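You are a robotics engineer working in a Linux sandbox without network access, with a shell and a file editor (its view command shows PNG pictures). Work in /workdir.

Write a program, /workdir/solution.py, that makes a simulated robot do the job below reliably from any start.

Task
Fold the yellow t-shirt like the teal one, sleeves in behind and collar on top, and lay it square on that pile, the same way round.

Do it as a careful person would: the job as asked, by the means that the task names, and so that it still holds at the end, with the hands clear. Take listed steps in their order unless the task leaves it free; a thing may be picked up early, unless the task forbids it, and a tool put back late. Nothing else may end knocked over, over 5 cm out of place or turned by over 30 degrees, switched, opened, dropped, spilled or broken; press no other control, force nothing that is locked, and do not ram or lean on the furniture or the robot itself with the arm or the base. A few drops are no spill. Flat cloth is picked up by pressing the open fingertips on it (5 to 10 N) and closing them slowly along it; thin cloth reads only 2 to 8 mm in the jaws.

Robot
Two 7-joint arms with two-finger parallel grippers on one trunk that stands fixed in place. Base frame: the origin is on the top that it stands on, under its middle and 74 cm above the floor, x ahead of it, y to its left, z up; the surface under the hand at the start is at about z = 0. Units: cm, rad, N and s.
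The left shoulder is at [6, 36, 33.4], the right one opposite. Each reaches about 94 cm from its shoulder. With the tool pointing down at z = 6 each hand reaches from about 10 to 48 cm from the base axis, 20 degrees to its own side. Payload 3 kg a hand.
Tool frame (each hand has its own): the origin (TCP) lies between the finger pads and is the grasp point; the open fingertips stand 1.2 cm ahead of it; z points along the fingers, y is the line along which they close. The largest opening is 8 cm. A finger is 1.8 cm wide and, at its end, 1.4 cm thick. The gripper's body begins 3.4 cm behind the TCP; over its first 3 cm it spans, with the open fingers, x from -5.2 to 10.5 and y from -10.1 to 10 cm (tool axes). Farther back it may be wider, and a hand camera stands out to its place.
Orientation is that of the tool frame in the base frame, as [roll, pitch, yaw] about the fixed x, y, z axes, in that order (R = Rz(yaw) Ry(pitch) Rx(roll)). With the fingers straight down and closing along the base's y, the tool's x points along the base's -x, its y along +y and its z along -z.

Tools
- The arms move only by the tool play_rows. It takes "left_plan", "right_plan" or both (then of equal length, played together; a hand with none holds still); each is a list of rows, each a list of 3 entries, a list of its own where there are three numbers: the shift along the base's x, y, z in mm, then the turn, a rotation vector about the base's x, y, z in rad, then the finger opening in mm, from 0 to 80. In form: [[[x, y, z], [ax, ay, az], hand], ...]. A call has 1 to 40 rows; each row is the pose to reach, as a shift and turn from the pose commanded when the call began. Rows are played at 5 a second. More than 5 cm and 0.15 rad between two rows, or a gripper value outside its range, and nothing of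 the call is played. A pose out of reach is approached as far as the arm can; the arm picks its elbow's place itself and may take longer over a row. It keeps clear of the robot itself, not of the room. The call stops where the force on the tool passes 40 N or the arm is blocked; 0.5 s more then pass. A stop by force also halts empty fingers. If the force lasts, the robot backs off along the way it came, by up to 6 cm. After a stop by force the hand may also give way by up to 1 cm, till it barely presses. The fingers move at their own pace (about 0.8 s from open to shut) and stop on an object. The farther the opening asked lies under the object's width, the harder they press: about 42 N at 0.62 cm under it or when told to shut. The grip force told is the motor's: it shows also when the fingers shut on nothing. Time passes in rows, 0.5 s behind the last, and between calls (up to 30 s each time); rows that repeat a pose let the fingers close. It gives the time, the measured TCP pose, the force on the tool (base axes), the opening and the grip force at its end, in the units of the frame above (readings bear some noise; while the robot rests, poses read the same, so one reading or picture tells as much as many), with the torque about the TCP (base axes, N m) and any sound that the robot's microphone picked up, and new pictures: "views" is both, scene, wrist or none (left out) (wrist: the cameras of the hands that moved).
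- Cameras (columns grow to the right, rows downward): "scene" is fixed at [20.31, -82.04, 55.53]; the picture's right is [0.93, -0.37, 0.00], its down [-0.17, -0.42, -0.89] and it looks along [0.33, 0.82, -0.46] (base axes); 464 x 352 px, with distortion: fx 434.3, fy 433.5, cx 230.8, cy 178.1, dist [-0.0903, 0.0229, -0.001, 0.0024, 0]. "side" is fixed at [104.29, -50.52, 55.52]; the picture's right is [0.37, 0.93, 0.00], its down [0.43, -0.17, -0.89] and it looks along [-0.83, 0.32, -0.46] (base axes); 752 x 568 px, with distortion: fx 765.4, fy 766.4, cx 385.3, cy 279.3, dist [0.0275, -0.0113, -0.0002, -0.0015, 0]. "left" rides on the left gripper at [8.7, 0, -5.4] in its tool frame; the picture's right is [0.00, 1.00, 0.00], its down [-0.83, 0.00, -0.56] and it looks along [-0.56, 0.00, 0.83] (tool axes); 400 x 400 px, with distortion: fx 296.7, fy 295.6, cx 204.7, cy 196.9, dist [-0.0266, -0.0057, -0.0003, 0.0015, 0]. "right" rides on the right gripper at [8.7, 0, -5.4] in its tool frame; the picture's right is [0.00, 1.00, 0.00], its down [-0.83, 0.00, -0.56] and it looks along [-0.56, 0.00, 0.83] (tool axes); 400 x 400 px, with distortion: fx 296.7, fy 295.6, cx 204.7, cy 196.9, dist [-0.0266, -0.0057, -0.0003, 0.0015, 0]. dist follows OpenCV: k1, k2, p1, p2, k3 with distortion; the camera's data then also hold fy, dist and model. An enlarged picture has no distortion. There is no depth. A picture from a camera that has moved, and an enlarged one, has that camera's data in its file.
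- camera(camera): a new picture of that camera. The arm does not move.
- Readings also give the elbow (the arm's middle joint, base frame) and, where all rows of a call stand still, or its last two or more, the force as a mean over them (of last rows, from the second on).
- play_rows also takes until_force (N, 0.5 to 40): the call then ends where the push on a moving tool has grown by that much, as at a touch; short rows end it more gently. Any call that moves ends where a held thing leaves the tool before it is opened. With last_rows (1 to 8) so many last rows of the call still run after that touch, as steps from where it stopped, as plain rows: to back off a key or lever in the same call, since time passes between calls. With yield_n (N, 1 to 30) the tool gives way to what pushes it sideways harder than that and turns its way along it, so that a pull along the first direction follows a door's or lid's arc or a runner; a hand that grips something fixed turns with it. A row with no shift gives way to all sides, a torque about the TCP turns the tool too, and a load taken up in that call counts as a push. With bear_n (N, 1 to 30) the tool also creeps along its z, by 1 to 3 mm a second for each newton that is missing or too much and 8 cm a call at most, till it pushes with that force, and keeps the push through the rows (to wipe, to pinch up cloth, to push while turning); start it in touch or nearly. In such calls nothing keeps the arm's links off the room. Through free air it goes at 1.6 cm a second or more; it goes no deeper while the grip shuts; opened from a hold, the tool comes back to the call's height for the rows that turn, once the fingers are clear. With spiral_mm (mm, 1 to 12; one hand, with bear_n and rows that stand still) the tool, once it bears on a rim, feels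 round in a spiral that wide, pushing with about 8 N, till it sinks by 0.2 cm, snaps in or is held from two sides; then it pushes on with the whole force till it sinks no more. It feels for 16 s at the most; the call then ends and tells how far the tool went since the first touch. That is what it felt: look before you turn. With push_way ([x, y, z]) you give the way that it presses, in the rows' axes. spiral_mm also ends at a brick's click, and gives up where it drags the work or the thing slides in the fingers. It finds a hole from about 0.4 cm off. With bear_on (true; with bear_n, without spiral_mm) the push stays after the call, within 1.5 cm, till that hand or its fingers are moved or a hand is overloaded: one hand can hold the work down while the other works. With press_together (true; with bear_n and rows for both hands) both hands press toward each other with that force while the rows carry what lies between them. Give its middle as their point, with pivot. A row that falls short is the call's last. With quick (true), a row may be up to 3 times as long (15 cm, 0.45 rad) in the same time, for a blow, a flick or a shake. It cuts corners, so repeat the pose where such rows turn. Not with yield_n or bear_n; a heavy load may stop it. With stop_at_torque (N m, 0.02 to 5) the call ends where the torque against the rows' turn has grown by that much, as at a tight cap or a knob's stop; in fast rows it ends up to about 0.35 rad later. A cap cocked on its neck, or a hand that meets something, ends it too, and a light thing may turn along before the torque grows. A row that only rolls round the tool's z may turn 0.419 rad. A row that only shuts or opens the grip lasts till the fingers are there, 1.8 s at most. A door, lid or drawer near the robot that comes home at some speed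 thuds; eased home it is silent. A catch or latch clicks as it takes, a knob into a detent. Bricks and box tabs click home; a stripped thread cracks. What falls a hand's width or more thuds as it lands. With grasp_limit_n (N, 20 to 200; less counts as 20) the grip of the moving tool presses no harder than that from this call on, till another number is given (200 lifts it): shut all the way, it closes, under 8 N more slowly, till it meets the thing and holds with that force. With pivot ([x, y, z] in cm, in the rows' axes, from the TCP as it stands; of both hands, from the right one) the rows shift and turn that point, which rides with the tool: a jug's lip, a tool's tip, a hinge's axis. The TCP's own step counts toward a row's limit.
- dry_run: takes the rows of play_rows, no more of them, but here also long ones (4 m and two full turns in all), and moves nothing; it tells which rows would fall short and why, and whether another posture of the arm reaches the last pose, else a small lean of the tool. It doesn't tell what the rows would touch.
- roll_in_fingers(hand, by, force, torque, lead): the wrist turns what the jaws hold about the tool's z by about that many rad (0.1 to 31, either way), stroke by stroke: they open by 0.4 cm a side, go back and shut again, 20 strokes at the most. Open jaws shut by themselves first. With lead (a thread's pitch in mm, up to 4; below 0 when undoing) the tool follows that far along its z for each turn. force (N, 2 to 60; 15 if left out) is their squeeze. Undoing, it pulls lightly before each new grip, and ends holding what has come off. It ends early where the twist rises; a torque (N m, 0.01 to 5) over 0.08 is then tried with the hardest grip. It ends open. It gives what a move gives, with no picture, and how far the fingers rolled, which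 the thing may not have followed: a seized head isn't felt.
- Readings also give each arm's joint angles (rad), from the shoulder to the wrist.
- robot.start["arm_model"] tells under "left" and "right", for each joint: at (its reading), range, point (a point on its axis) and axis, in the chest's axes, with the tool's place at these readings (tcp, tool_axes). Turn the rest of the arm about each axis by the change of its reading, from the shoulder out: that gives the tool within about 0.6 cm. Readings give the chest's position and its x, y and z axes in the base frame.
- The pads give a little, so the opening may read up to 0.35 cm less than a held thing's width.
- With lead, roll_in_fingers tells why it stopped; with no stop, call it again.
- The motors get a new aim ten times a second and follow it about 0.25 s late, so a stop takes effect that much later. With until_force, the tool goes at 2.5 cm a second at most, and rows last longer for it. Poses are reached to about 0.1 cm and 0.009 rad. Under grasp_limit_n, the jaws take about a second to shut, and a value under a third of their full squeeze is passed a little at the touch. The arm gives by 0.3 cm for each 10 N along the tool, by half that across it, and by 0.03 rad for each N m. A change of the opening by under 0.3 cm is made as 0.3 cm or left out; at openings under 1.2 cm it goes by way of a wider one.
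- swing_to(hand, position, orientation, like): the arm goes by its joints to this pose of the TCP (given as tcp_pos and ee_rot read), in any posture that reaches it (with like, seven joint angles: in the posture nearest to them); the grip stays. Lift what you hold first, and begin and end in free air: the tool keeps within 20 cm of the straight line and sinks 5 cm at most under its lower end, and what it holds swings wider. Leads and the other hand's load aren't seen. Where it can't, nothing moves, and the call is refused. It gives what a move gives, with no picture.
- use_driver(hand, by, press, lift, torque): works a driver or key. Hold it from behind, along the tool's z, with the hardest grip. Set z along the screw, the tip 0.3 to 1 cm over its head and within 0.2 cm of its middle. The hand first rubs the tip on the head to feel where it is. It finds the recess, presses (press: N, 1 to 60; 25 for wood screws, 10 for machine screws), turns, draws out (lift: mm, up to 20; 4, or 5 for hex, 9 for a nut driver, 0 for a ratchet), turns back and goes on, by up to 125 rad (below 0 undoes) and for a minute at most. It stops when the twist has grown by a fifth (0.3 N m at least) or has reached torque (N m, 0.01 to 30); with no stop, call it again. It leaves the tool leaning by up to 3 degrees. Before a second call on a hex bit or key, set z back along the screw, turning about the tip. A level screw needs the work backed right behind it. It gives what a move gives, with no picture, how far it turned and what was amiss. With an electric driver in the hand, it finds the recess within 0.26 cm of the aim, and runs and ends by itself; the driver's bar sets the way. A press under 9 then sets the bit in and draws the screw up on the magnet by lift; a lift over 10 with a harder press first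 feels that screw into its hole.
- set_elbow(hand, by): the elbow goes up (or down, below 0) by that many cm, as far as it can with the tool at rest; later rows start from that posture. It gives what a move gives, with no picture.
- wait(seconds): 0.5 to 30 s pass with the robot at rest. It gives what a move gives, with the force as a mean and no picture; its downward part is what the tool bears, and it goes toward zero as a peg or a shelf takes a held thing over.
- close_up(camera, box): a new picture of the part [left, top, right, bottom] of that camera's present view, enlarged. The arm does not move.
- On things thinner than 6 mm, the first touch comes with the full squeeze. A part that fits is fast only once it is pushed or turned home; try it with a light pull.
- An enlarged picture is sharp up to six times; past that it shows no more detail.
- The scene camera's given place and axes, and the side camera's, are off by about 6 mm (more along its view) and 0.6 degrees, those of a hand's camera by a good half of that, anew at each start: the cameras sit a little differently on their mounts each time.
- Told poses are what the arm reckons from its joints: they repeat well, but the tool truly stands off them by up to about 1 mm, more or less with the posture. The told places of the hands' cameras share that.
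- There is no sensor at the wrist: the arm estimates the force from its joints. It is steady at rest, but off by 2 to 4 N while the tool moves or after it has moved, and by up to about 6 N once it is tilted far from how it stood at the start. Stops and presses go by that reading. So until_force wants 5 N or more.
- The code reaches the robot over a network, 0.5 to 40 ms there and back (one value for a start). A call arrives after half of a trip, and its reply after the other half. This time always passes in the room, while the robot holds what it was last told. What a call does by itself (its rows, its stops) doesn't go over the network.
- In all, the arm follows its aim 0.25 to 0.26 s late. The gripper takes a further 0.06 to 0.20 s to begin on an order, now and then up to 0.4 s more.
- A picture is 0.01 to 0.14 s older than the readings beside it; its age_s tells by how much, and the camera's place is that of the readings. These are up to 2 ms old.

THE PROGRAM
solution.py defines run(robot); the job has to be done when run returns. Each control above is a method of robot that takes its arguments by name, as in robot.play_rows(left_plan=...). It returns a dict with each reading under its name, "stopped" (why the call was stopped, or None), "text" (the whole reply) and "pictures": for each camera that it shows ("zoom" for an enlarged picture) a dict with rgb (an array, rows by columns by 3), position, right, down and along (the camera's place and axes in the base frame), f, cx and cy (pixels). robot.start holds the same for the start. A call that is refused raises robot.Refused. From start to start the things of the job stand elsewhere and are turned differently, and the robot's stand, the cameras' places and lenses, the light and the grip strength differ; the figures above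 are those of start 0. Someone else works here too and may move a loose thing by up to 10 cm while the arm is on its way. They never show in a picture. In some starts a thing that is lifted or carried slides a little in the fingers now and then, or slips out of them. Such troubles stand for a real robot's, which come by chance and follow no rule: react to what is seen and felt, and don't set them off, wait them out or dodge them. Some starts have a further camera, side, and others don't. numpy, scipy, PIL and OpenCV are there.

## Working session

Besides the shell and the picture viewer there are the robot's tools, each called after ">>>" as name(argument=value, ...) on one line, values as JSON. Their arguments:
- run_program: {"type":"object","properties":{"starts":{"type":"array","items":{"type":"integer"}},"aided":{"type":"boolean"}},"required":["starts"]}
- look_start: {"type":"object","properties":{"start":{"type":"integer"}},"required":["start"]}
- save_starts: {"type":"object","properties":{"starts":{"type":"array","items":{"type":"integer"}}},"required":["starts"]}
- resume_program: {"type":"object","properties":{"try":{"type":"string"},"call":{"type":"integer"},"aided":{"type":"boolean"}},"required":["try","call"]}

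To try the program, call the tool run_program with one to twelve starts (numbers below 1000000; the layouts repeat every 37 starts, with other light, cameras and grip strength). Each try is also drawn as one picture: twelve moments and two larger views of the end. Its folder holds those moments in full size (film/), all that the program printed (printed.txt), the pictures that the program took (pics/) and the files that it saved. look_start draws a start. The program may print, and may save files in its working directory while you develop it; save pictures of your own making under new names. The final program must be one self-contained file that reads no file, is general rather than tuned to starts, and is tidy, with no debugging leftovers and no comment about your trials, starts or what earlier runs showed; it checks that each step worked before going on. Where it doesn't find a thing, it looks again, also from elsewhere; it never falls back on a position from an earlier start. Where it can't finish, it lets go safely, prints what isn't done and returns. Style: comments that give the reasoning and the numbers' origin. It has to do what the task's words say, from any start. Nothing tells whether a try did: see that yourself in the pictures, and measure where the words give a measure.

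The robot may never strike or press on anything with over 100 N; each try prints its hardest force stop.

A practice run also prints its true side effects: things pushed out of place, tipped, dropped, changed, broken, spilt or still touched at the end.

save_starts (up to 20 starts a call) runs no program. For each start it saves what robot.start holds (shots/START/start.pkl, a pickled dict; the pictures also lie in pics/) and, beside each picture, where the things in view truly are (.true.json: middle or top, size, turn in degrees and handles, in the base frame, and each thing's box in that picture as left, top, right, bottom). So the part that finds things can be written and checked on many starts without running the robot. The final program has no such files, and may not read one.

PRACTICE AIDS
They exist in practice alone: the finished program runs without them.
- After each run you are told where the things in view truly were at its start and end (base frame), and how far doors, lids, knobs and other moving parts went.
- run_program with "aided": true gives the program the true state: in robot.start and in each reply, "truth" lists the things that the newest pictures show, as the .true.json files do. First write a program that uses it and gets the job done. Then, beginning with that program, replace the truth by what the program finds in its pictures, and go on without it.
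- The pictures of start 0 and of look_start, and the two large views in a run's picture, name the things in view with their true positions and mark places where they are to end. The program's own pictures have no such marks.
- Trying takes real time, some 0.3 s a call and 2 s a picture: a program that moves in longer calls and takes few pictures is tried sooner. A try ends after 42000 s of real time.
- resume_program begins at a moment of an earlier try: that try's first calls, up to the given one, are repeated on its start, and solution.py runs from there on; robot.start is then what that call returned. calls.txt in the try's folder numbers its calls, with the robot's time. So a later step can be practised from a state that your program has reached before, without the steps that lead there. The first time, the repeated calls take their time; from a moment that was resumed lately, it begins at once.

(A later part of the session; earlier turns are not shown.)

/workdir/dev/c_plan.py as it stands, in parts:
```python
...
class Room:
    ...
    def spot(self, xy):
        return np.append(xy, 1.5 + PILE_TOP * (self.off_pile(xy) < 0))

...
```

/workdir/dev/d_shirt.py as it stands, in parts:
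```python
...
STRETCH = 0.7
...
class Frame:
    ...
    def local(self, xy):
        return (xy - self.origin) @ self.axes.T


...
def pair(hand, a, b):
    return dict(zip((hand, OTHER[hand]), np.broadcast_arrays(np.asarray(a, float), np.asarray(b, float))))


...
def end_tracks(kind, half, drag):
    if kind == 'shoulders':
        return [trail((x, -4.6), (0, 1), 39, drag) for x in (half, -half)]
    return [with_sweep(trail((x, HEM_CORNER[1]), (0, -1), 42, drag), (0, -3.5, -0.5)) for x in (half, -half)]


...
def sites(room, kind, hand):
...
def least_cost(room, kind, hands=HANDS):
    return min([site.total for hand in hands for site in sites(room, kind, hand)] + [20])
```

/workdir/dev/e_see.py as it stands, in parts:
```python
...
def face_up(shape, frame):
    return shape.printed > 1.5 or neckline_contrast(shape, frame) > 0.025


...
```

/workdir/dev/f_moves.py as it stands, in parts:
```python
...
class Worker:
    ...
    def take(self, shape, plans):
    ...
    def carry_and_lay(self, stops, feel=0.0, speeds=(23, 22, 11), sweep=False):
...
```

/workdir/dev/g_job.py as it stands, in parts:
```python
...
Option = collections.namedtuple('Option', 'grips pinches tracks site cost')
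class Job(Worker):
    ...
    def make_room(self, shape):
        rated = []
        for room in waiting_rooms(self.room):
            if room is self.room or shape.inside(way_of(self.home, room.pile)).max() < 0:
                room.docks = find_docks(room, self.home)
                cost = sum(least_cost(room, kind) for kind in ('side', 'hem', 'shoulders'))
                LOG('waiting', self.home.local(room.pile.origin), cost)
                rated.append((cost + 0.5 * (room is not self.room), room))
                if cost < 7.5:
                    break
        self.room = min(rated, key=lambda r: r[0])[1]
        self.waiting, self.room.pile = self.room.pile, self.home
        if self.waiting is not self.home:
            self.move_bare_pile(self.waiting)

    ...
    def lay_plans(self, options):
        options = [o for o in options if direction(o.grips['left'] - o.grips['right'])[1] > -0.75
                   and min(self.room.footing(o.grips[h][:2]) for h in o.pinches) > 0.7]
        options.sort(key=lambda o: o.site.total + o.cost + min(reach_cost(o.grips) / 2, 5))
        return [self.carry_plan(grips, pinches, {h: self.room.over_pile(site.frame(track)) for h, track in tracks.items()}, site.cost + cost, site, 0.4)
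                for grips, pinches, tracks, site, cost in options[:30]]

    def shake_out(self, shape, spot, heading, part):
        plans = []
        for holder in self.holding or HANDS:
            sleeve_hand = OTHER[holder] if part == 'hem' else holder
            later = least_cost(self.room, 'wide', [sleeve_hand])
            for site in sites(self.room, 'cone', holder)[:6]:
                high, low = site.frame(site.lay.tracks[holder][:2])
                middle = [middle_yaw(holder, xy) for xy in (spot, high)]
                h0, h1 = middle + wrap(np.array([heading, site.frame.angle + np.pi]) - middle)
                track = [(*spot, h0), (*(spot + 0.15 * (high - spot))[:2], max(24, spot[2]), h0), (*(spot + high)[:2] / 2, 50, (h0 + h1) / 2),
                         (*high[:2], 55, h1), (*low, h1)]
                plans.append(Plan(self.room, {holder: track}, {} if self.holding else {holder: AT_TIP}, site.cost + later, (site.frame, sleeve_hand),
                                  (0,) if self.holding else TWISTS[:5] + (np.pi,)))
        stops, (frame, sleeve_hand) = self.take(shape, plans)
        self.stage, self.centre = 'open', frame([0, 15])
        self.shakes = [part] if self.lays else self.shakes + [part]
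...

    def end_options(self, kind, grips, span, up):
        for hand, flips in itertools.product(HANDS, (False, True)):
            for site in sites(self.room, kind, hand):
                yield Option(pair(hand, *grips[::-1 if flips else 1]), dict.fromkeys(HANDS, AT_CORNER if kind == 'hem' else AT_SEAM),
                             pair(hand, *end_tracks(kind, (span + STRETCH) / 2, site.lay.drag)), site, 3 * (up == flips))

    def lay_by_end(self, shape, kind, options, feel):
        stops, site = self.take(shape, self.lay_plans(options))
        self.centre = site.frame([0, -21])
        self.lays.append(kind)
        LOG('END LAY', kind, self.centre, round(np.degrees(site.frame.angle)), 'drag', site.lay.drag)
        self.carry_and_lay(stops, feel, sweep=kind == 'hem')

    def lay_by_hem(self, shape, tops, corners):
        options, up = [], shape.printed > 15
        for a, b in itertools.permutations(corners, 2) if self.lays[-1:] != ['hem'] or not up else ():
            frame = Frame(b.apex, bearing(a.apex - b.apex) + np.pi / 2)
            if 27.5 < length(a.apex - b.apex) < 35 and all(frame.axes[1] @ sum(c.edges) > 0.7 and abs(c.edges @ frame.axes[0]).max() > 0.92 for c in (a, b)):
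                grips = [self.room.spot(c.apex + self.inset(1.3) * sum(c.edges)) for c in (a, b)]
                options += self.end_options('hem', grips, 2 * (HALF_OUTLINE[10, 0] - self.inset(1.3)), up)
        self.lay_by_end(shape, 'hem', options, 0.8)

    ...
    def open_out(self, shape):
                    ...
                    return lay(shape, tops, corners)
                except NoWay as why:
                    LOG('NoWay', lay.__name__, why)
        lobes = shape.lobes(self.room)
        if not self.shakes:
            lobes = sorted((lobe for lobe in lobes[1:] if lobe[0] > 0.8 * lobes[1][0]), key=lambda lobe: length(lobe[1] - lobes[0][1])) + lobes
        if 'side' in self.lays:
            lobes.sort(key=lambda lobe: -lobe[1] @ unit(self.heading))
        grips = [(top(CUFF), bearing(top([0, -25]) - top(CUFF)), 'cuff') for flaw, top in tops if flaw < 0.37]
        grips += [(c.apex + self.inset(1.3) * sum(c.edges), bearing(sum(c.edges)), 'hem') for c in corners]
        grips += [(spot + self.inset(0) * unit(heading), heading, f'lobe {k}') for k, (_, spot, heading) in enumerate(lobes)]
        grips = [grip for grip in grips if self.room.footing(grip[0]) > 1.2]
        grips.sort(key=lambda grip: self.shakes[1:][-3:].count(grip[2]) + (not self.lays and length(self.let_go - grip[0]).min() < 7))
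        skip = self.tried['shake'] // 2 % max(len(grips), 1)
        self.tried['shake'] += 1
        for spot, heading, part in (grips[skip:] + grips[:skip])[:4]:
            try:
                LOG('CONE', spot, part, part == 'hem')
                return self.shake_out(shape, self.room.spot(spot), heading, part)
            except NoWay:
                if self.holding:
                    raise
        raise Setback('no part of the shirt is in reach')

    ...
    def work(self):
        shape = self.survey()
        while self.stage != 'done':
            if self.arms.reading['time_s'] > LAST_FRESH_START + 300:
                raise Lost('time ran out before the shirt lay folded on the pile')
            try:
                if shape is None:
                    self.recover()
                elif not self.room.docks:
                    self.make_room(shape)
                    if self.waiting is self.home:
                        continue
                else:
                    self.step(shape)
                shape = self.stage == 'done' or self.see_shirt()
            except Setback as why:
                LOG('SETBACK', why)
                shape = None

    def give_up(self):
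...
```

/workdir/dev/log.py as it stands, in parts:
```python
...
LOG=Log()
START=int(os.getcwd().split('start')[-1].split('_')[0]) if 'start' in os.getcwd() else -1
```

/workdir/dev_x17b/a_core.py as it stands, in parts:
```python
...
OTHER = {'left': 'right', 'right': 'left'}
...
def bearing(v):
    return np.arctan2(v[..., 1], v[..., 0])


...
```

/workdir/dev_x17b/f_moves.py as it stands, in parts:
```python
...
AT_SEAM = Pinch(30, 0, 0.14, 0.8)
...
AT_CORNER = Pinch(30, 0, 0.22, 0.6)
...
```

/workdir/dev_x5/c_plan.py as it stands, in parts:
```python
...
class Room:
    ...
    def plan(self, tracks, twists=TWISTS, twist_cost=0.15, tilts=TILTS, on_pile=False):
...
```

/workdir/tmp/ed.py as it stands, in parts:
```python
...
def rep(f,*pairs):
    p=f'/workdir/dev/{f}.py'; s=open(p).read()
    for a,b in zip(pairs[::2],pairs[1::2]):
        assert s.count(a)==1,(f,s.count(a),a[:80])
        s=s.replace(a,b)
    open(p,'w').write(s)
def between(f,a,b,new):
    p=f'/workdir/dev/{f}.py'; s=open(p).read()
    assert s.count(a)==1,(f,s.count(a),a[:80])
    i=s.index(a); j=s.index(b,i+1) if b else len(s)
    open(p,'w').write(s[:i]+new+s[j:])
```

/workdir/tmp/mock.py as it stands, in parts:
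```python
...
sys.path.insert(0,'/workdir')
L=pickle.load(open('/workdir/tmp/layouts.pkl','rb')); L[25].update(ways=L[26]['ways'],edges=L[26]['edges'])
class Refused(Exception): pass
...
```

```bash
cd /workdir; cat > tmp/e19b.py <<'E'
import sys; sys.path.insert(0,'/workdir/tmp')
from ed import *
between('g_job',"    def end_options(self","    def lay_by_hem(","""    def end_options(self, kind, grips, span, up):
        return [Option(pair(hand, *grips[::1 if up else -1]), dict.fromkeys(HANDS, AT_CORNER if kind == 'hem' else AT_SEAM),
                       pair(hand, *end_tracks(kind, (span + STRETCH) / 2, site.lay.drag)), site, 0)
                for hand in HANDS for site in sites(self.room, kind, hand)]

    def lay_by_end(self, shape, kind, options, feel):
        limit = least_cost(self.room, kind) + (9 if self.lays else 1.2 + len(self.shakes))
        plans = self.lay_plans(options)
        LOG('  limit', kind, limit, min([plan.cost for plan in plans] + [99])) if plans else None
        stops, site = self.take(shape, [plan for plan in plans if plan.cost < limit])
        self.centre = site.frame([0, -21])
        self.lays.append(kind)
        LOG('END LAY', kind, self.centre, round(np.degrees(site.frame.angle)), 'drag', site.lay.drag)
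        self.carry_and_lay(stops, feel, sweep=kind == 'hem')

""")
rep('g_job',
"    def shake_out(self, shape, spot, heading, part):\n","    def shake_out(self, shape, spot, heading, part, side=0):\n",
"""            later = least_cost(self.room, 'wide', [sleeve_hand])
""","""            later = least_cost(self.room, 'wide', [sleeve_hand])
            if side:
                later += least_cost(self.room, 'shoulders', [holder if side > 0 else OTHER[holder]])
""",
"'cuff') for flaw, top in tops if flaw < 0.37]","'cuff', top.sign * (1 if face_up(shape, top) else -1)) for flaw, top in tops if flaw < 0.37]",
"bearing(sum(c.edges)), 'hem') for c in corners]","bearing(sum(c.edges)), 'hem', 0) for c in corners]",
"heading, f'lobe {k}') for k,","heading, f'lobe {k}', 0) for k,",
"for spot, heading, part in (grips[skip:]","for spot, heading, part, side in (grips[skip:]",
"LOG('CONE', spot, part, part == 'hem')","LOG('CONE', spot, part, side)",
"self.shake_out(shape, self.room.spot(spot), heading, part)","self.shake_out(shape, self.room.spot(spot), heading, part, side)",
"""                cost = sum(least_cost(room, kind) for kind in ('side', 'hem', 'shoulders'))
""","""                cost = sum(least_cost(room, kind) for kind in ('side', 'hem', 'shoulders')) + np.mean([least_cost(room, 'wide', [h]) for h in HANDS])
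                cost -= 5 * (self.home.local(room.pile.origin)[0] * FORCE.get(START, 0) > 1)
""",
"""                LOG('SETBACK', why)
""","""                LOG('SETBACK', why)
                self.tried[self.stage, len(self.lays)] += isinstance(why, NoWay)
""")
E
python tmp/e19b.py; cat >> dev/log.py <<'E'
FORCE={}
E
cat dev/air.py; cat tmp/mock.py; grep -h -A3 -B12 '^END LAY' runs/030_start{225,229,234,242,250,243,239}/log.txt | grep -E '^(plan cost|END LAY)'
```

```text
# ---- practice only: a virtual shirt, to test the arms' motions without waking the cloth ----
import sys
def _stack():
    fr=sys._getframe(1); names={}
    while fr: names.setdefault(fr.f_code.co_name,fr.f_locals); fr=fr.f_back
    return names
class Virtual:
    poly=None; red=None; n=0; job=None
def _pic(arms,h):
    p=arms.now(h); M=attitude(p).as_matrix(); room=Virtual.job.room
    c=dict(position=p[:3]+M@[8.7,0,-5.4],right=M@[0,1,0],down=M@[-.829,0,-.56],along=M@[-.56,0,.829],f=296.7,cx=200,cy=200)
    v,u=np.indices((400,400)); d=c['along']+((u-c['cx'])/c['f'])[...,None]*c['right']+((v-c['cy'])/c['f'])[...,None]*c['down']
    im=np.zeros((400,400,3),np.uint8); im[:]=(90,120,95)
    def fill(poly,z,col,where=None):
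        Q=(c['position']+d*((z-c['position'][2])/np.minimum(d[...,2:],-1e-3)))[...,:2]
        m=np.zeros((1000,1000),np.uint8); cv2.fillPoly(m,[np.int32(np.round((np.array(poly)+90)*5*8))],1,shift=3)
        q=((Q+90)*5).astype(np.float32); hit=cv2.remap(m,q[...,0],q[...,1],cv2.INTER_NEAREST)>0
        if where: hit&=where(Q)
        im[hit]=col
    fill(room.pile(PILE_OUTLINE),3.8,(40,120,125))
    for poly,col in ((Virtual.poly,(190,160,50)),(Virtual.red,(200,40,30))):
        if poly is not None:
            fill(poly,0.6,col,lambda Q:room.off_pile(Q)>-0.5); fill(poly,4.7,col,lambda Q:room.off_pile(Q)<1)
    return dict(c,rgb=im)
_picture,_release,_width,_survey=Arms.picture,Worker.release,Arms.width,Job.survey
def picture(self,camera):
    if Virtual.poly is None: return _picture(self,camera)
    LOG.last={}; names=_stack()
    if 'shake_out' in names and 'watch' in names:
        Virtual.poly,Virtual.red=names['shake_out']['frame']([(-5,0),(5,2),(4,30),(-4,30)]),None
    return _pic(self,camera)
def release(self,hands,onward=None):
    _release(self,hands,onward); names=_stack(); H=HALF_OUTLINE; V=Virtual
    if 'recover' in names or 'put_down' in names or V.poly is None: return
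    red=[(-3,-12),(3,-12),(3,-18),(-3,-18)]; V.red=None
    if 'shake_out' in names:
        site=names['shake_out']['site']; f=site.frame; V.n+=1; short=site.lay.pinches[0,1]+12.9; V.up=START%2==0
        if START%3==0 and V.n==1: V.poly=f([(-16,-30+short),(16,-30+short),(16,-14),(23,1),(-23,1),(-16,-14)])
        else:
            pts=np.r_[H[6:0:-1],H[:10]*[-1,1]]-[4,-27]; pts=np.c_[pts@[0.785,0.62],short-pts@[-0.62,0.785]]
            V.poly=f(np.r_[[(24.5,1),(24.5,-3)],pts[1:],[(-24.5,-1),(-24.5,1)]])
            if V.up: V.red=f([(3,-10),(7,-10),(7,-6),(3,-6)])
    elif 'lay_by_end' in names:
        l=names['lay_by_end']; F=l['site'].frame; V.up=True; V.poly=F(mirrored(H))
        if V.up: V.red=F(red)
    elif 'lay_on_side' in names:
        F=self.berth; V.poly=F(np.r_[H*[-1,1],[(FOLDS[0],-43),(FOLDS[1],-2)],H[4::-1]]); V.up=False
        if V.up: V.red=F(red)
    elif 'fold_far_side' in names:
        V.poly=names['fold_far_side']['frame'](mirrored(np.r_[H[:5],[(FOLDS[1],-2),(FOLDS[0],-43)]]))
    elif 'fold_in_half' in names:
        f=names['fold_in_half']['frame']; V.poly=Frame(f([0,-10.6]),f.angle)(PILE_OUTLINE*0.93)
    elif 'transfer' in names: V.poly=self.room.pile(PILE_OUTLINE); V.red=self.room.pile(np.array(red)+[0,12])
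def survey(self):
    if Virtual.poly is not None: return Shape(self.look(self.centre),self.centre,0.5)
    shape=_survey(self); Virtual.job=self
    if hasattr(self.arms.robot,'mock'): Virtual.poly=shape.outline; return shape
    c=shape.points.mean(0); h=min(HANDS,key=lambda h:length(c-BASE[h])); room=self.room
    self.swing({OTHER[h]:PARKED[OTHER[h]][0]}); yaw=middle_yaw(h,c)
    self.arms.swing(h,pose(c,20,yaw)); self.arms.move({h:pose(c,6,yaw,grip=80)},{h:pose(c,2.5,yaw,grip=80),'speed':8},{h:pose(c,2.5,yaw)})
    k=np.argmin(room.edges-c@room.ways.T+100*((room.ways@(c-BASE[h]))<0)+100*(room.ways@(room.pile.origin-c)>15)); out=c+room.ways[k]*(room.edges[k]-c@room.ways[k]+20)
    self.arms.move({h:pose(c,30,yaw)},{h:pose(out,30,yaw)},{h:pose(out,30,yaw,grip=80)}); self.arms.reading=self.arms.robot.wait(seconds=1)
    LOG('DROPPED'); Virtual.poly=shape.outline
    return shape
_push=Worker.push_pile
def push_pile(self,goal,loaded):
    _push(self,goal,loaded)
    if loaded: Virtual.poly=self.room.pile(PILE_OUTLINE); Virtual.red=None
Worker.push_pile=push_pile
Arms.picture,Worker.release,Job.survey=picture,release,survey
Arms.width=lambda self,h:max(_width(self,h),0.3)
Shape.change=lambda *a:0
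Log.shot=lambda *a:None
import sys,os,pickle,time,numpy as np,cv2
from scipy.spatial.transform import Rotation as R
sys.path.insert(0,'/workdir')
L=pickle.load(open('/workdir/tmp/layouts.pkl','rb')); L[25].update(ways=L[26]['ways'],edges=L[26]['edges'])
class Refused(Exception): pass
class Mock:
    Refused=Refused; mock=True
    def __init__(s,n,sol):
        s.sol=sol; d=pickle.load(open(f'/workdir/shots/{n%37}/start.pkl','rb')); s.l=L[n%37]; s.t=0
        s.e=s.l['edges'].copy()
        if n%37==21: s.e[2]=5
        elif s.l['pile'][1]<0: s.e[1]=120-s.e[3]
        else: s.e[2]=120-s.e[0]
        s.p={h:np.array(d[h+'_tcp_pos']) for h in('left','right')}; s.r={h:R.from_euler('xyz',d[h+'_ee_rot']) for h in s.p}; s.w={h:8.0 for h in s.p}
        s.poly=np.array(s.l['heap']['corners'])[:,:2]; s.start=d
    def pic(s,h):
        M=s.r[h].as_matrix(); c=dict(position=s.p[h]+M@[8.7,0,-5.4],right=M@[0,1,0],down=M@[-.829,0,-.56],along=M@[-.56,0,.829],f=296.7,cx=200,cy=200)
        v,u=np.indices((400,400)); d=c['along']+((u-c['cx'])/c['f'])[...,None]*c['right']+((v-c['cy'])/c['f'])[...,None]*c['down']
        P=(c['position']+d*(-c['position'][2]/np.minimum(d[...,2:],-1e-3)))[...,:2]
        im=np.zeros((400,400,3),np.uint8); im[:]=(120,100,80); im[(P@s.l['ways'].T<s.e).all(-1)]=(90,120,95)
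        def fill(poly,z,col):
            Q=(c['position']+d*((z-c['position'][2])/np.minimum(d[...,2:],-1e-3)))[...,:2]
            m=np.zeros((1600,1600),np.uint8); cv2.fillPoly(m,[np.int32(np.round((np.array(poly)+80)*10))],1)
            q=((Q+80)*10).astype(np.float32); im[cv2.remap(m,q[...,0],q[...,1],cv2.INTER_NEAREST)>0]=col
        fill(s.sol.Frame(s.l['pile'],s.l['collar'])(s.sol.PILE_OUTLINE),4,(40,120,125)); fill(s.poly,0.3,(190,160,50))
        return dict(c,rgb=im)
    def reply(s,cams=()):
        o=dict(time_s=s.t,stopped=None,text='',pictures={h:s.pic(h) for h in cams})
        for h in s.p: o.update({h+'_tcp_pos':s.p[h].round(2).tolist(),h+'_ee_rot':s.r[h].as_euler('xyz').tolist(),h+'_width':s.w[h],h+'_force':[0,0,0],h+'_elbow':[0,0,0]})
        return o
    def dry_run(s,**k):
        assert all(len(v)<=40 for v in k.values()); return dict(text='every row is in reach')
    def camera(s,camera): return s.reply([camera])
    def wait(s,seconds): s.t+=seconds; return s.reply()
    def swing_to(s,hand,position,orientation,like): s.p[hand]=np.array(position); s.r[hand]=R.from_euler('xyz',orientation); s.t+=2; return s.reply()
    def play_rows(s,views=None,**k):
        hs=[h for h in s.p if h+'_plan' in k]
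        for h in hs:
            rows=k[h+'_plan']; assert 1<=len(rows)<=40
            last=(np.zeros(3),R.identity())
            for a,b,g in rows:
                a=np.array(a)/10; b=R.from_rotvec(b); assert 0<=g<=80
                assert np.linalg.norm(a-last[0])<=5 and (b*last[1].inv()).magnitude()<=0.15,('row',a-last[0],(b*last[1].inv()).magnitude())
                last=(a,b)
            s.p[h]=s.p[h]+a; s.r[h]=b*s.r[h]; s.w[h]=max(g/10,0.4)
            if 'bear_n' in k: s.p[h][2]-=0.3
        s.t+=len(rows)*0.2+0.5+(2.5 if 'bear_n' in k else 0)
        return s.reply(hs if views in('wrist','both') else ())
def go(n):
    d=f'/workdir/tmp/mock/x_start{n}'; os.makedirs(d,exist_ok=True); os.chdir(d)
    if os.path.exists('log.txt'): os.remove('log.txt')
    sys.modules.pop('solution',None); import solution
    m=Mock(n,solution); t=time.time(); solution.run(m); print(n,'sim',round(m.t),'cpu',round(time.time()-t,1))
if __name__=='__main__':
    for n in sys.argv[1:]: go(int(n))
plan cost 1.18 extra 1.07 tries 0 swings 1
END LAY shoulders [45.53, -19.29] 320 drag 11
plan cost 1.28 extra 1.19 tries 0 swings 1
END LAY shoulders [45.53, -19.29] 320 drag 11
plan cost 1.7 extra 1.61 tries 0 swings 1
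END LAY shoulders [41.73, -17.0] 330 drag 11
plan cost 1.42 extra 1.34 tries 0 swings 1
END LAY shoulders [43.73, -17.0] 330 drag 11
plan cost 1.04 extra 0.68 tries 0 swings 1
END LAY hem [35.88, -10.68] 340 drag 7
plan cost 1.13 extra 1.04 tries 0 swings 1
END LAY shoulders [45.53, -19.29] 320 drag 11
plan cost 0.88 extra 0.62 tries 0 swings 1
END LAY hem [37.88, -6.68] 340 drag 7
plan cost 0.66 extra 0.58 tries 0 swings 1
END LAY shoulders [35.65, -7.97] 260 drag 11
plan cost 1.51 extra 1.44 tries 0 swings 1
END LAY shoulders [41.73, -17.0] 330 drag 7
```

```bash
cd /workdir && ls && cat build.sh && wc -l dev/*.py && ls runs | tail -30
```

```text
build.sh
dev
dev_x10
dev_x13
dev_x14
dev_x16
dev_x17
dev_x17b
dev_x5
dev_x6
dev_x7
dev_x9
pics
runs
shots
solution.py
start0
tmp
#!/bin/sh
cd /workdir; cat dev/a_core.py dev/log.py dev/b_arms.py dev/c_plan.py dev/d_shirt.py dev/e_see.py dev/f_moves.py dev/g_job.py > solution.py
for f in "$@"; do cat dev/$f.py >> solution.py; done
   135 dev/a_core.py
    75 dev/air.py
   127 dev/b_arms.py
    46 dev/base0.py
   167 dev/c_plan.py
   294 dev/d_shirt.py
    26 dev/dry.py
   217 dev/e_see.py
   222 dev/f_moves.py
   375 dev/g_job.py
    28 dev/log.py
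    66 dev/x10.py
    19 dev/x11.py
    32 dev/x12.py
    90 dev/x13.py
    53 dev/x14.py
    43 dev/x15.py
    39 dev/x16.py
    39 dev/x17.py
    62 dev/x2.py
    27 dev/x3.py
   209 dev/x4.py
   189 dev/x5.py
   334 dev/x6.py
    18 dev/x7.py
    40 dev/x7a.py
    43 dev/x8.py
    20 dev/x9.py
  3035 total
028_start55
028_start56
028_start57
028_start59
028_start60
028_start67
029_start48
029_start53
029_start61
029_start62
029_start64
029_start71
029_start74
029_start75
029_start78
029_start83
029_start84
029_start92
030_start222
030_start223
030_start225
030_start227
030_start229
030_start234
030_start235
030_start239
030_start242
030_start243
030_start250
030_start256
```

```bash
cd /workdir && cat dev/a_core.py dev/log.py dev/b_arms.py dev/x17.py
```

```text
import collections
import itertools
import re

import cv2
import numpy as np
from scipy import ndimage, optimize
from scipy.spatial.transform import Rotation

HANDS = ('left', 'right')
OTHER = {'left': 'right', 'right': 'left'}
SIDE = {'left': 1, 'right': -1}
BASE = {'left': np.array([6.0, 36.0]), 'right': np.array([6.0, -36.0])}
CAMERA_AT = np.array([8.7, 0.0, -5.4])
CAMERA_SLANT = 0.594
TABLE_TINT = np.array([0.78, 1, 0.78])


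def unit(angle):
    return np.stack([np.cos(angle), np.sin(angle)], -1)


def bearing(v):
    return np.arctan2(v[..., 1], v[..., 0])


def wrap(angle):
    return (angle + np.pi) % (2 * np.pi) - np.pi


def length(v):
    return np.linalg.norm(v, axis=-1)


def direction(v):
    return v / (length(v)[..., None] + 1e-9)


def project(pic, points):
    d = points - np.asarray(pic['position'])
    depth = d @ np.asarray(pic['along'])
    ahead = depth > 1
    depth = np.where(ahead, depth, 1)
    x, y = d @ np.asarray(pic['right']) / depth, d @ np.asarray(pic['down']) / depth
    r2 = x * x + y * y
    k1, k2, p1, p2, k3 = pic.get('dist', np.zeros(5))
    radial = 1 + r2 * (k1 + r2 * (k2 + r2 * k3))
    u = pic['f'] * (x * radial + 2 * p1 * x * y + p2 * (r2 + 2 * x * x)) + pic['cx']
    v = pic.get('fy', pic['f']) * (y * radial + p1 * (r2 + 2 * y * y) + 2 * p2 * x * y) + pic['cy']
    good = ahead & (r2 < 1.5)
    return np.where(good, u, -99).astype(np.float32), np.where(good, v, -99).astype(np.float32)


def hsv(rgb):
    return cv2.split(cv2.cvtColor(cv2.GaussianBlur(rgb, (0, 0), 0.8).astype(np.float32) / 255, cv2.COLOR_RGB2HSV))


def is_yellow(rgb):
    h, s, v = hsv(rgb)
    return (h > 33) & (h < 66) & (s > 0.48) & (v > 0.08)


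def is_teal(rgb):
    h, s, v = hsv(rgb)
    return (h > 164) & (h < 200) & (s > 0.33) & (v > 0.12)


def is_table(rgb):
    h, s, v = hsv(rgb)
    return (h > 62) & (h < 152) & (s > 0.1) & (s < 0.5) & (v > 0.1)


def balanced(pic, gains):
    return dict(pic, rgb=(pic['rgb'] * gains).round().astype(np.uint8))


def colour_gains(pic, table_points):
    u, v = project(pic, table_points)
    seen = (np.minimum(u, v) > 0) & (u < pic['rgb'].shape[1]) & (v < pic['rgb'].shape[0])
    samples, gains = pic['rgb'][v[seen].astype(int), u[seen].astype(int)], np.ones(3)
    for _ in range(2):
        if len(samples) > 40:
            gains = TABLE_TINT / np.median((samples + 1.0) / (samples[:, 1:2] + 1.0), axis=0)
            gains /= gains.max()
        samples = pic['rgb'][is_table(balanced(pic, gains)['rgb'])]
    return gains


class Grid:
    def __init__(self, centre, half, step):
        self.step = step
        self.origin = np.asarray(centre[:2], float) - half
        self.n = int(2 * half / step)
        self.xy = self.origin + step * np.moveaxis(np.indices((self.n, self.n)), 0, -1)

    def sample(self, pic, image, z, outside=0):
        u, v = project(pic, np.dstack([self.xy, np.full((self.n, self.n), z)]))
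        return cv2.remap(image.astype(np.float32), u, v, cv2.INTER_LINEAR, borderValue=outside)

    def read(self, field, xy):
        index = np.moveaxis((xy - self.origin) / self.step, -1, 0)
        return ndimage.map_coordinates(field, index.reshape(2, -1), order=1, mode='nearest').reshape(xy.shape[:-1])


def largest(mask):
    labels, count = ndimage.label(mask)
    if not count:
        return mask
    return labels == 1 + np.argmax(np.bincount(labels.ravel())[1:])


def find_table(pics):
    grid = Grid((25, 0), 95, 1.0)
    score = np.zeros((grid.n, grid.n))
    for pic in pics:
        rgb = pic['rgb']
        top = is_table(rgb) | is_yellow(rgb) | is_teal(rgb)
        h, s, v = hsv(rgb)
        vote = np.where(top, 1.0, np.where((s > 0.1) & (h < 45), -1.0, -0.3))
        score += grid.sample(pic, vote, 0.0)
    score = np.clip(score, -1, 1)
    seen = score != 0
    xy, score = grid.xy[seen], score[seen]
    best = (-np.inf,)
    for angle in np.radians(np.arange(0, 90)):
        ways = unit(angle + np.arange(4) * np.pi / 2)
        along = np.rint(xy @ ways.T).astype(int)
        edges = np.full(4, 30)
        for k in list(range(4)) * 3:
            inside = (np.delete(along, k, 1) <= np.delete(edges, k)).all(1)
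            gain = np.cumsum(np.bincount(along[inside, k].clip(0), score[inside]))
            edges[k] = np.argmax(gain)
        if gain.max() > best[0]:
            best = (gain.max(), ways, edges.astype(float))
    return best[1], best[2]


import os, time, json
class Log:
    def __init__(s): s.f=open('log.txt','a'); s.t0=time.time(); s.n=0
    def __call__(s,*a): print(*[np.round(x,2).tolist() if isinstance(x,(np.ndarray,float,np.floating)) else x for x in a],file=s.f,flush=True)
    def call(s,arms,last,count,opt):
        l=arms.reading; s.n+=1
        o=[f"m{s.n} t={l['time_s']:.1f} real={time.time()-s.t0:.0f} rows={count}"]
        for h,p in last.items():
            e=length(arms.now(h)[:3]-p[:3])
            o.append(f"{h[0]}:{np.round(arms.now(h)[:6],1).tolist()} F{l[h+'_force']} w{l[h+'_width']}"+(f' ERR{e:.1f}' if e>0.6 else '')+f" e{length(links(h,arms.now(h))[0][5]-l[h+'_elbow']):.0f} q{np.round(l.get(h+'_joint angles',[0]),1).tolist()}".replace(', ',','))
        s(*o,opt or '', l['stopped'] or '')
        for line in l['text'].split('\n'):
            if line and not any(line.startswith(k) for k in ('time_s','left_','right_','chest','left joints','right joints','stopped','stops so far')): s('     |',line[:300])
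    def truth(s,rep,tag=''):
        s(tag,'PICS',sorted(f[:3] for f in os.listdir('pics'))[-1] if os.path.isdir('pics') else '')
        for t in rep.get('truth',[]):
            if 'yellow' in t['name']: s(tag,'TRUTH',t['own_corners'],'neck',t['neck'],'open',t['lies_open'],'top',t['top_z'],'corners',t['corners'])
            elif 'teal' in t['name'] or 'white' in t['name']: s(tag,'TEAL' if 'teal' in t['name'] else 'TEALW',t['centre'],t.get('yaw'))
    def shot(s,arms,tag,*cameras):
        for c in cameras:
            try: rep=arms.robot.camera(camera=c)
            except arms.robot.Refused: pass
        s.truth(rep,tag)
LOG=Log()
START=int(os.getcwd().split('start')[-1].split('_')[0]) if 'start' in os.getcwd() else -1
FORCE={}


def pose(xy, z, yaw, lean=(0, 0), grip=0):
    return np.array([xy[0], xy[1], z, yaw, lean[0], lean[1], grip], float)


def changed(p, z=None, grip=None):
    p = np.array(p, float)
    p[2] = p[2] if z is None else z
    p[6] = p[6] if grip is None else grip
    return p


def attitude(p):
    tip = np.stack([p[..., 5], -p[..., 4], 0 * p[..., 4]], -1)
    return Rotation.from_rotvec(tip) * Rotation.from_euler('z', p[..., 3]) * Rotation.from_euler('y', np.pi)


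def shifted(p, by):
    return p + np.pad(by, (0, 7 - len(by)))


def backed(p, by, grip=None):
    return changed(shifted(p, attitude(p).apply([0, 0, -by])), grip=grip)


def middle_yaw(hand, xy):
    return bearing(xy[..., :2] - BASE[hand]) - SIDE[hand] * 0.785


def camera_pose(at, target, yaw=None):
    d = np.append(target, 0) - at
    yaw = bearing(d) if yaw is None else yaw
    p = pose(at, at[2], yaw, direction(d[:2]) * np.arctan2(length(d[:2]), -d[2]) - CAMERA_SLANT * unit(yaw), 80)
    return shifted(p, -attitude(p).apply(CAMERA_AT))


class Arms:
    def __init__(self, robot):
        self.robot = robot
        self.reading = robot.start
        self.grip = {h: 10 * min(self.width(h), 8.0) for h in HANDS}

    def width(self, hand):
        return self.reading[hand + '_width']

    def now(self, hand):
        place = np.array(self.reading[hand + '_tcp_pos'])
        turn = Rotation.from_euler('xyz', self.reading[hand + '_ee_rot'])
        z = turn.apply([0, 0, 1])
        lean = direction(z[:2]) * np.arctan2(length(z[:2]), -z[2])
        x = (Rotation.from_rotvec([-lean[1], lean[0], 0]) * turn).apply([-1, 0, 0])
        middle = middle_yaw(hand, place)
        return pose(place, place[2], middle + wrap(bearing(x) - middle), lean, self.grip[hand])

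    def steps(self, stops):
        at = {h: self.now(h) for h in HANDS if any(h in stop for stop in stops)}
        steps, ends = [], []
        for stop in stops:
            goal = {h: stop.get(h, at[h]) for h in at}
            count = max(max(5 * length(goal[h][:3] - at[h][:3]) / stop.get('speed', 23), length(goal[h][3:6] - at[h][3:6]) / 0.13) for h in at)
            for t in np.linspace(0, 1, 1 + max(1, int(np.ceil(count - 1e-6))))[1:]:
                steps.append({h: changed(at[h] + t * (goal[h] - at[h]), grip=goal[h][6]) for h in at})
            at = goal
            ends.append(len(steps) - 1)
        return steps, ends

    def plans(self, steps):
        plans = {}
        for hand in steps[0]:
            start, path = self.now(hand), np.array([step[hand] for step in steps])
            turns = (attitude(path) * attitude(start).inv()).as_rotvec()
            for before, turn in zip(turns, turns[1:]):
                other_way = turn - 2 * np.pi * direction(turn)
                if length(other_way - before) < length(turn - before):
                    turn[:] = other_way
            plans[hand + '_plan'] = [[(10 * (p - start)[:3]).tolist(), turn.tolist(), float(p[6])] for p, turn in zip(path, turns)]
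        return plans

    def move(self, *stops, views='none', **options):
        steps, misses = self.steps(stops)[0], 0
        while steps:
            turned = [max(length(step[h][3:6] - steps[0][h][3:6]) for h in step) for step in steps[:40]]
            count = int(np.argmax(np.append(turned, 9) > 2.5))
            self.reading = self.robot.play_rows(**self.plans(steps[:count]), views=views if count == len(steps) else 'none', **options)
            short = re.search(r'as far as the arm can: row (\d+)', self.reading['text'])
            done = int(short[1]) if short else count
            last, steps = steps[done - 1], steps[done:]
            self.grip.update({h: p[6] for h, p in last.items()})
            LOG.call(self, last, done, options)
            misses += bool(short)
            if self.reading['stopped'] or misses > 3 or short and max(length(self.now(h)[:3] - p[:3]) for h, p in last.items()) > 3:
                return False
            if short and steps:
                steps = self.steps(steps)[0]
        return True

    def first_miss(self, stops):
        steps, ends = self.steps(stops)
        keep = np.union1d(ends, np.linspace(0, len(steps) - 1, 40 - len(stops)).round().astype(int))
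        try:
            text = self.robot.dry_run(**self.plans([steps[i] for i in keep]))['text']
        except self.robot.Refused as why:
            LOG('   refused', why)
            return list(steps[0]), len(stops) - 1
        misses = sorted((int(row), hand) for hand, row in re.findall(r'(left|right) hand would fall short: row (\d+)', text))
        if not misses:
            return None
        row, hand = misses[0]
        LOG('   dry', hand, 'stop', int(np.searchsorted(ends, keep[row - 1])), 'of', len(stops), steps[keep[row - 1]][hand][:6].round(1), re.findall(r'\(row \d+: ([^;]*; [^;]*)', text)[:1])
        return [hand], int(np.searchsorted(ends, keep[row - 1]))

    def swing(self, hand, p):
        if length(p[:3] - self.now(hand)[:3]) < 0.5 and length(p[3:6] - self.now(hand)[3:6]) < 0.03:
            return True
        try:
            self.reading = self.robot.swing_to(hand=hand, position=p[:3].tolist(), orientation=attitude(p).as_euler('xyz').tolist(), like=posture(hand, p))
        except self.robot.Refused as why:
            LOG('   swing refused', hand, p[:6].round(1), why)
            return False
        LOG.call(self, {hand: p}, 'swing', '')
        return not self.reading['stopped']

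    def picture(self, camera):
        reply = self.robot.camera(camera=camera)
        LOG.last = reply
        return reply['pictures'][camera]


class Done(Exception):
    pass


class Test(Job):
    def see_shirt(self):
        shape = Job.see_shirt(self)
        if time.time() - LOG.t0 > CAP - dict(open=1500, side=900, strip=600, packet=300).get(self.stage, -600):
            raise Done
        return shape

    def close_ups(self):
        for camera in ('scene', 'side'):
            try:
                pic = self.arms.robot.camera(camera=camera)['pictures'][camera]
                u, v = project(pic, np.append(self.room.pile.origin, 4.0))
                r = pic['f'] * 19 / length(np.append(self.room.pile.origin, 4.0) - pic['position'])
                rows, cols = pic['rgb'].shape[:2]
                self.arms.robot.close_up(camera=camera, box=[int(max(u - r, 0)), int(max(v - 0.75 * r, 0)), int(min(u + r, cols)), int(min(v + 0.75 * r, rows))])
            except Exception as e:
                LOG('no', camera, str(e)[:50])

    def check_landing(self, shape):
        self.close_ups()
        return Job.check_landing(self, shape)


def run(robot):
    global CAP
    CAP = 135 * 60
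    try:
        Test(robot).run()
    except Done:
        LOG('END capped')
    except Exception:
        import traceback
        LOG('FAILED', traceback.format_exc()[-900:])
```

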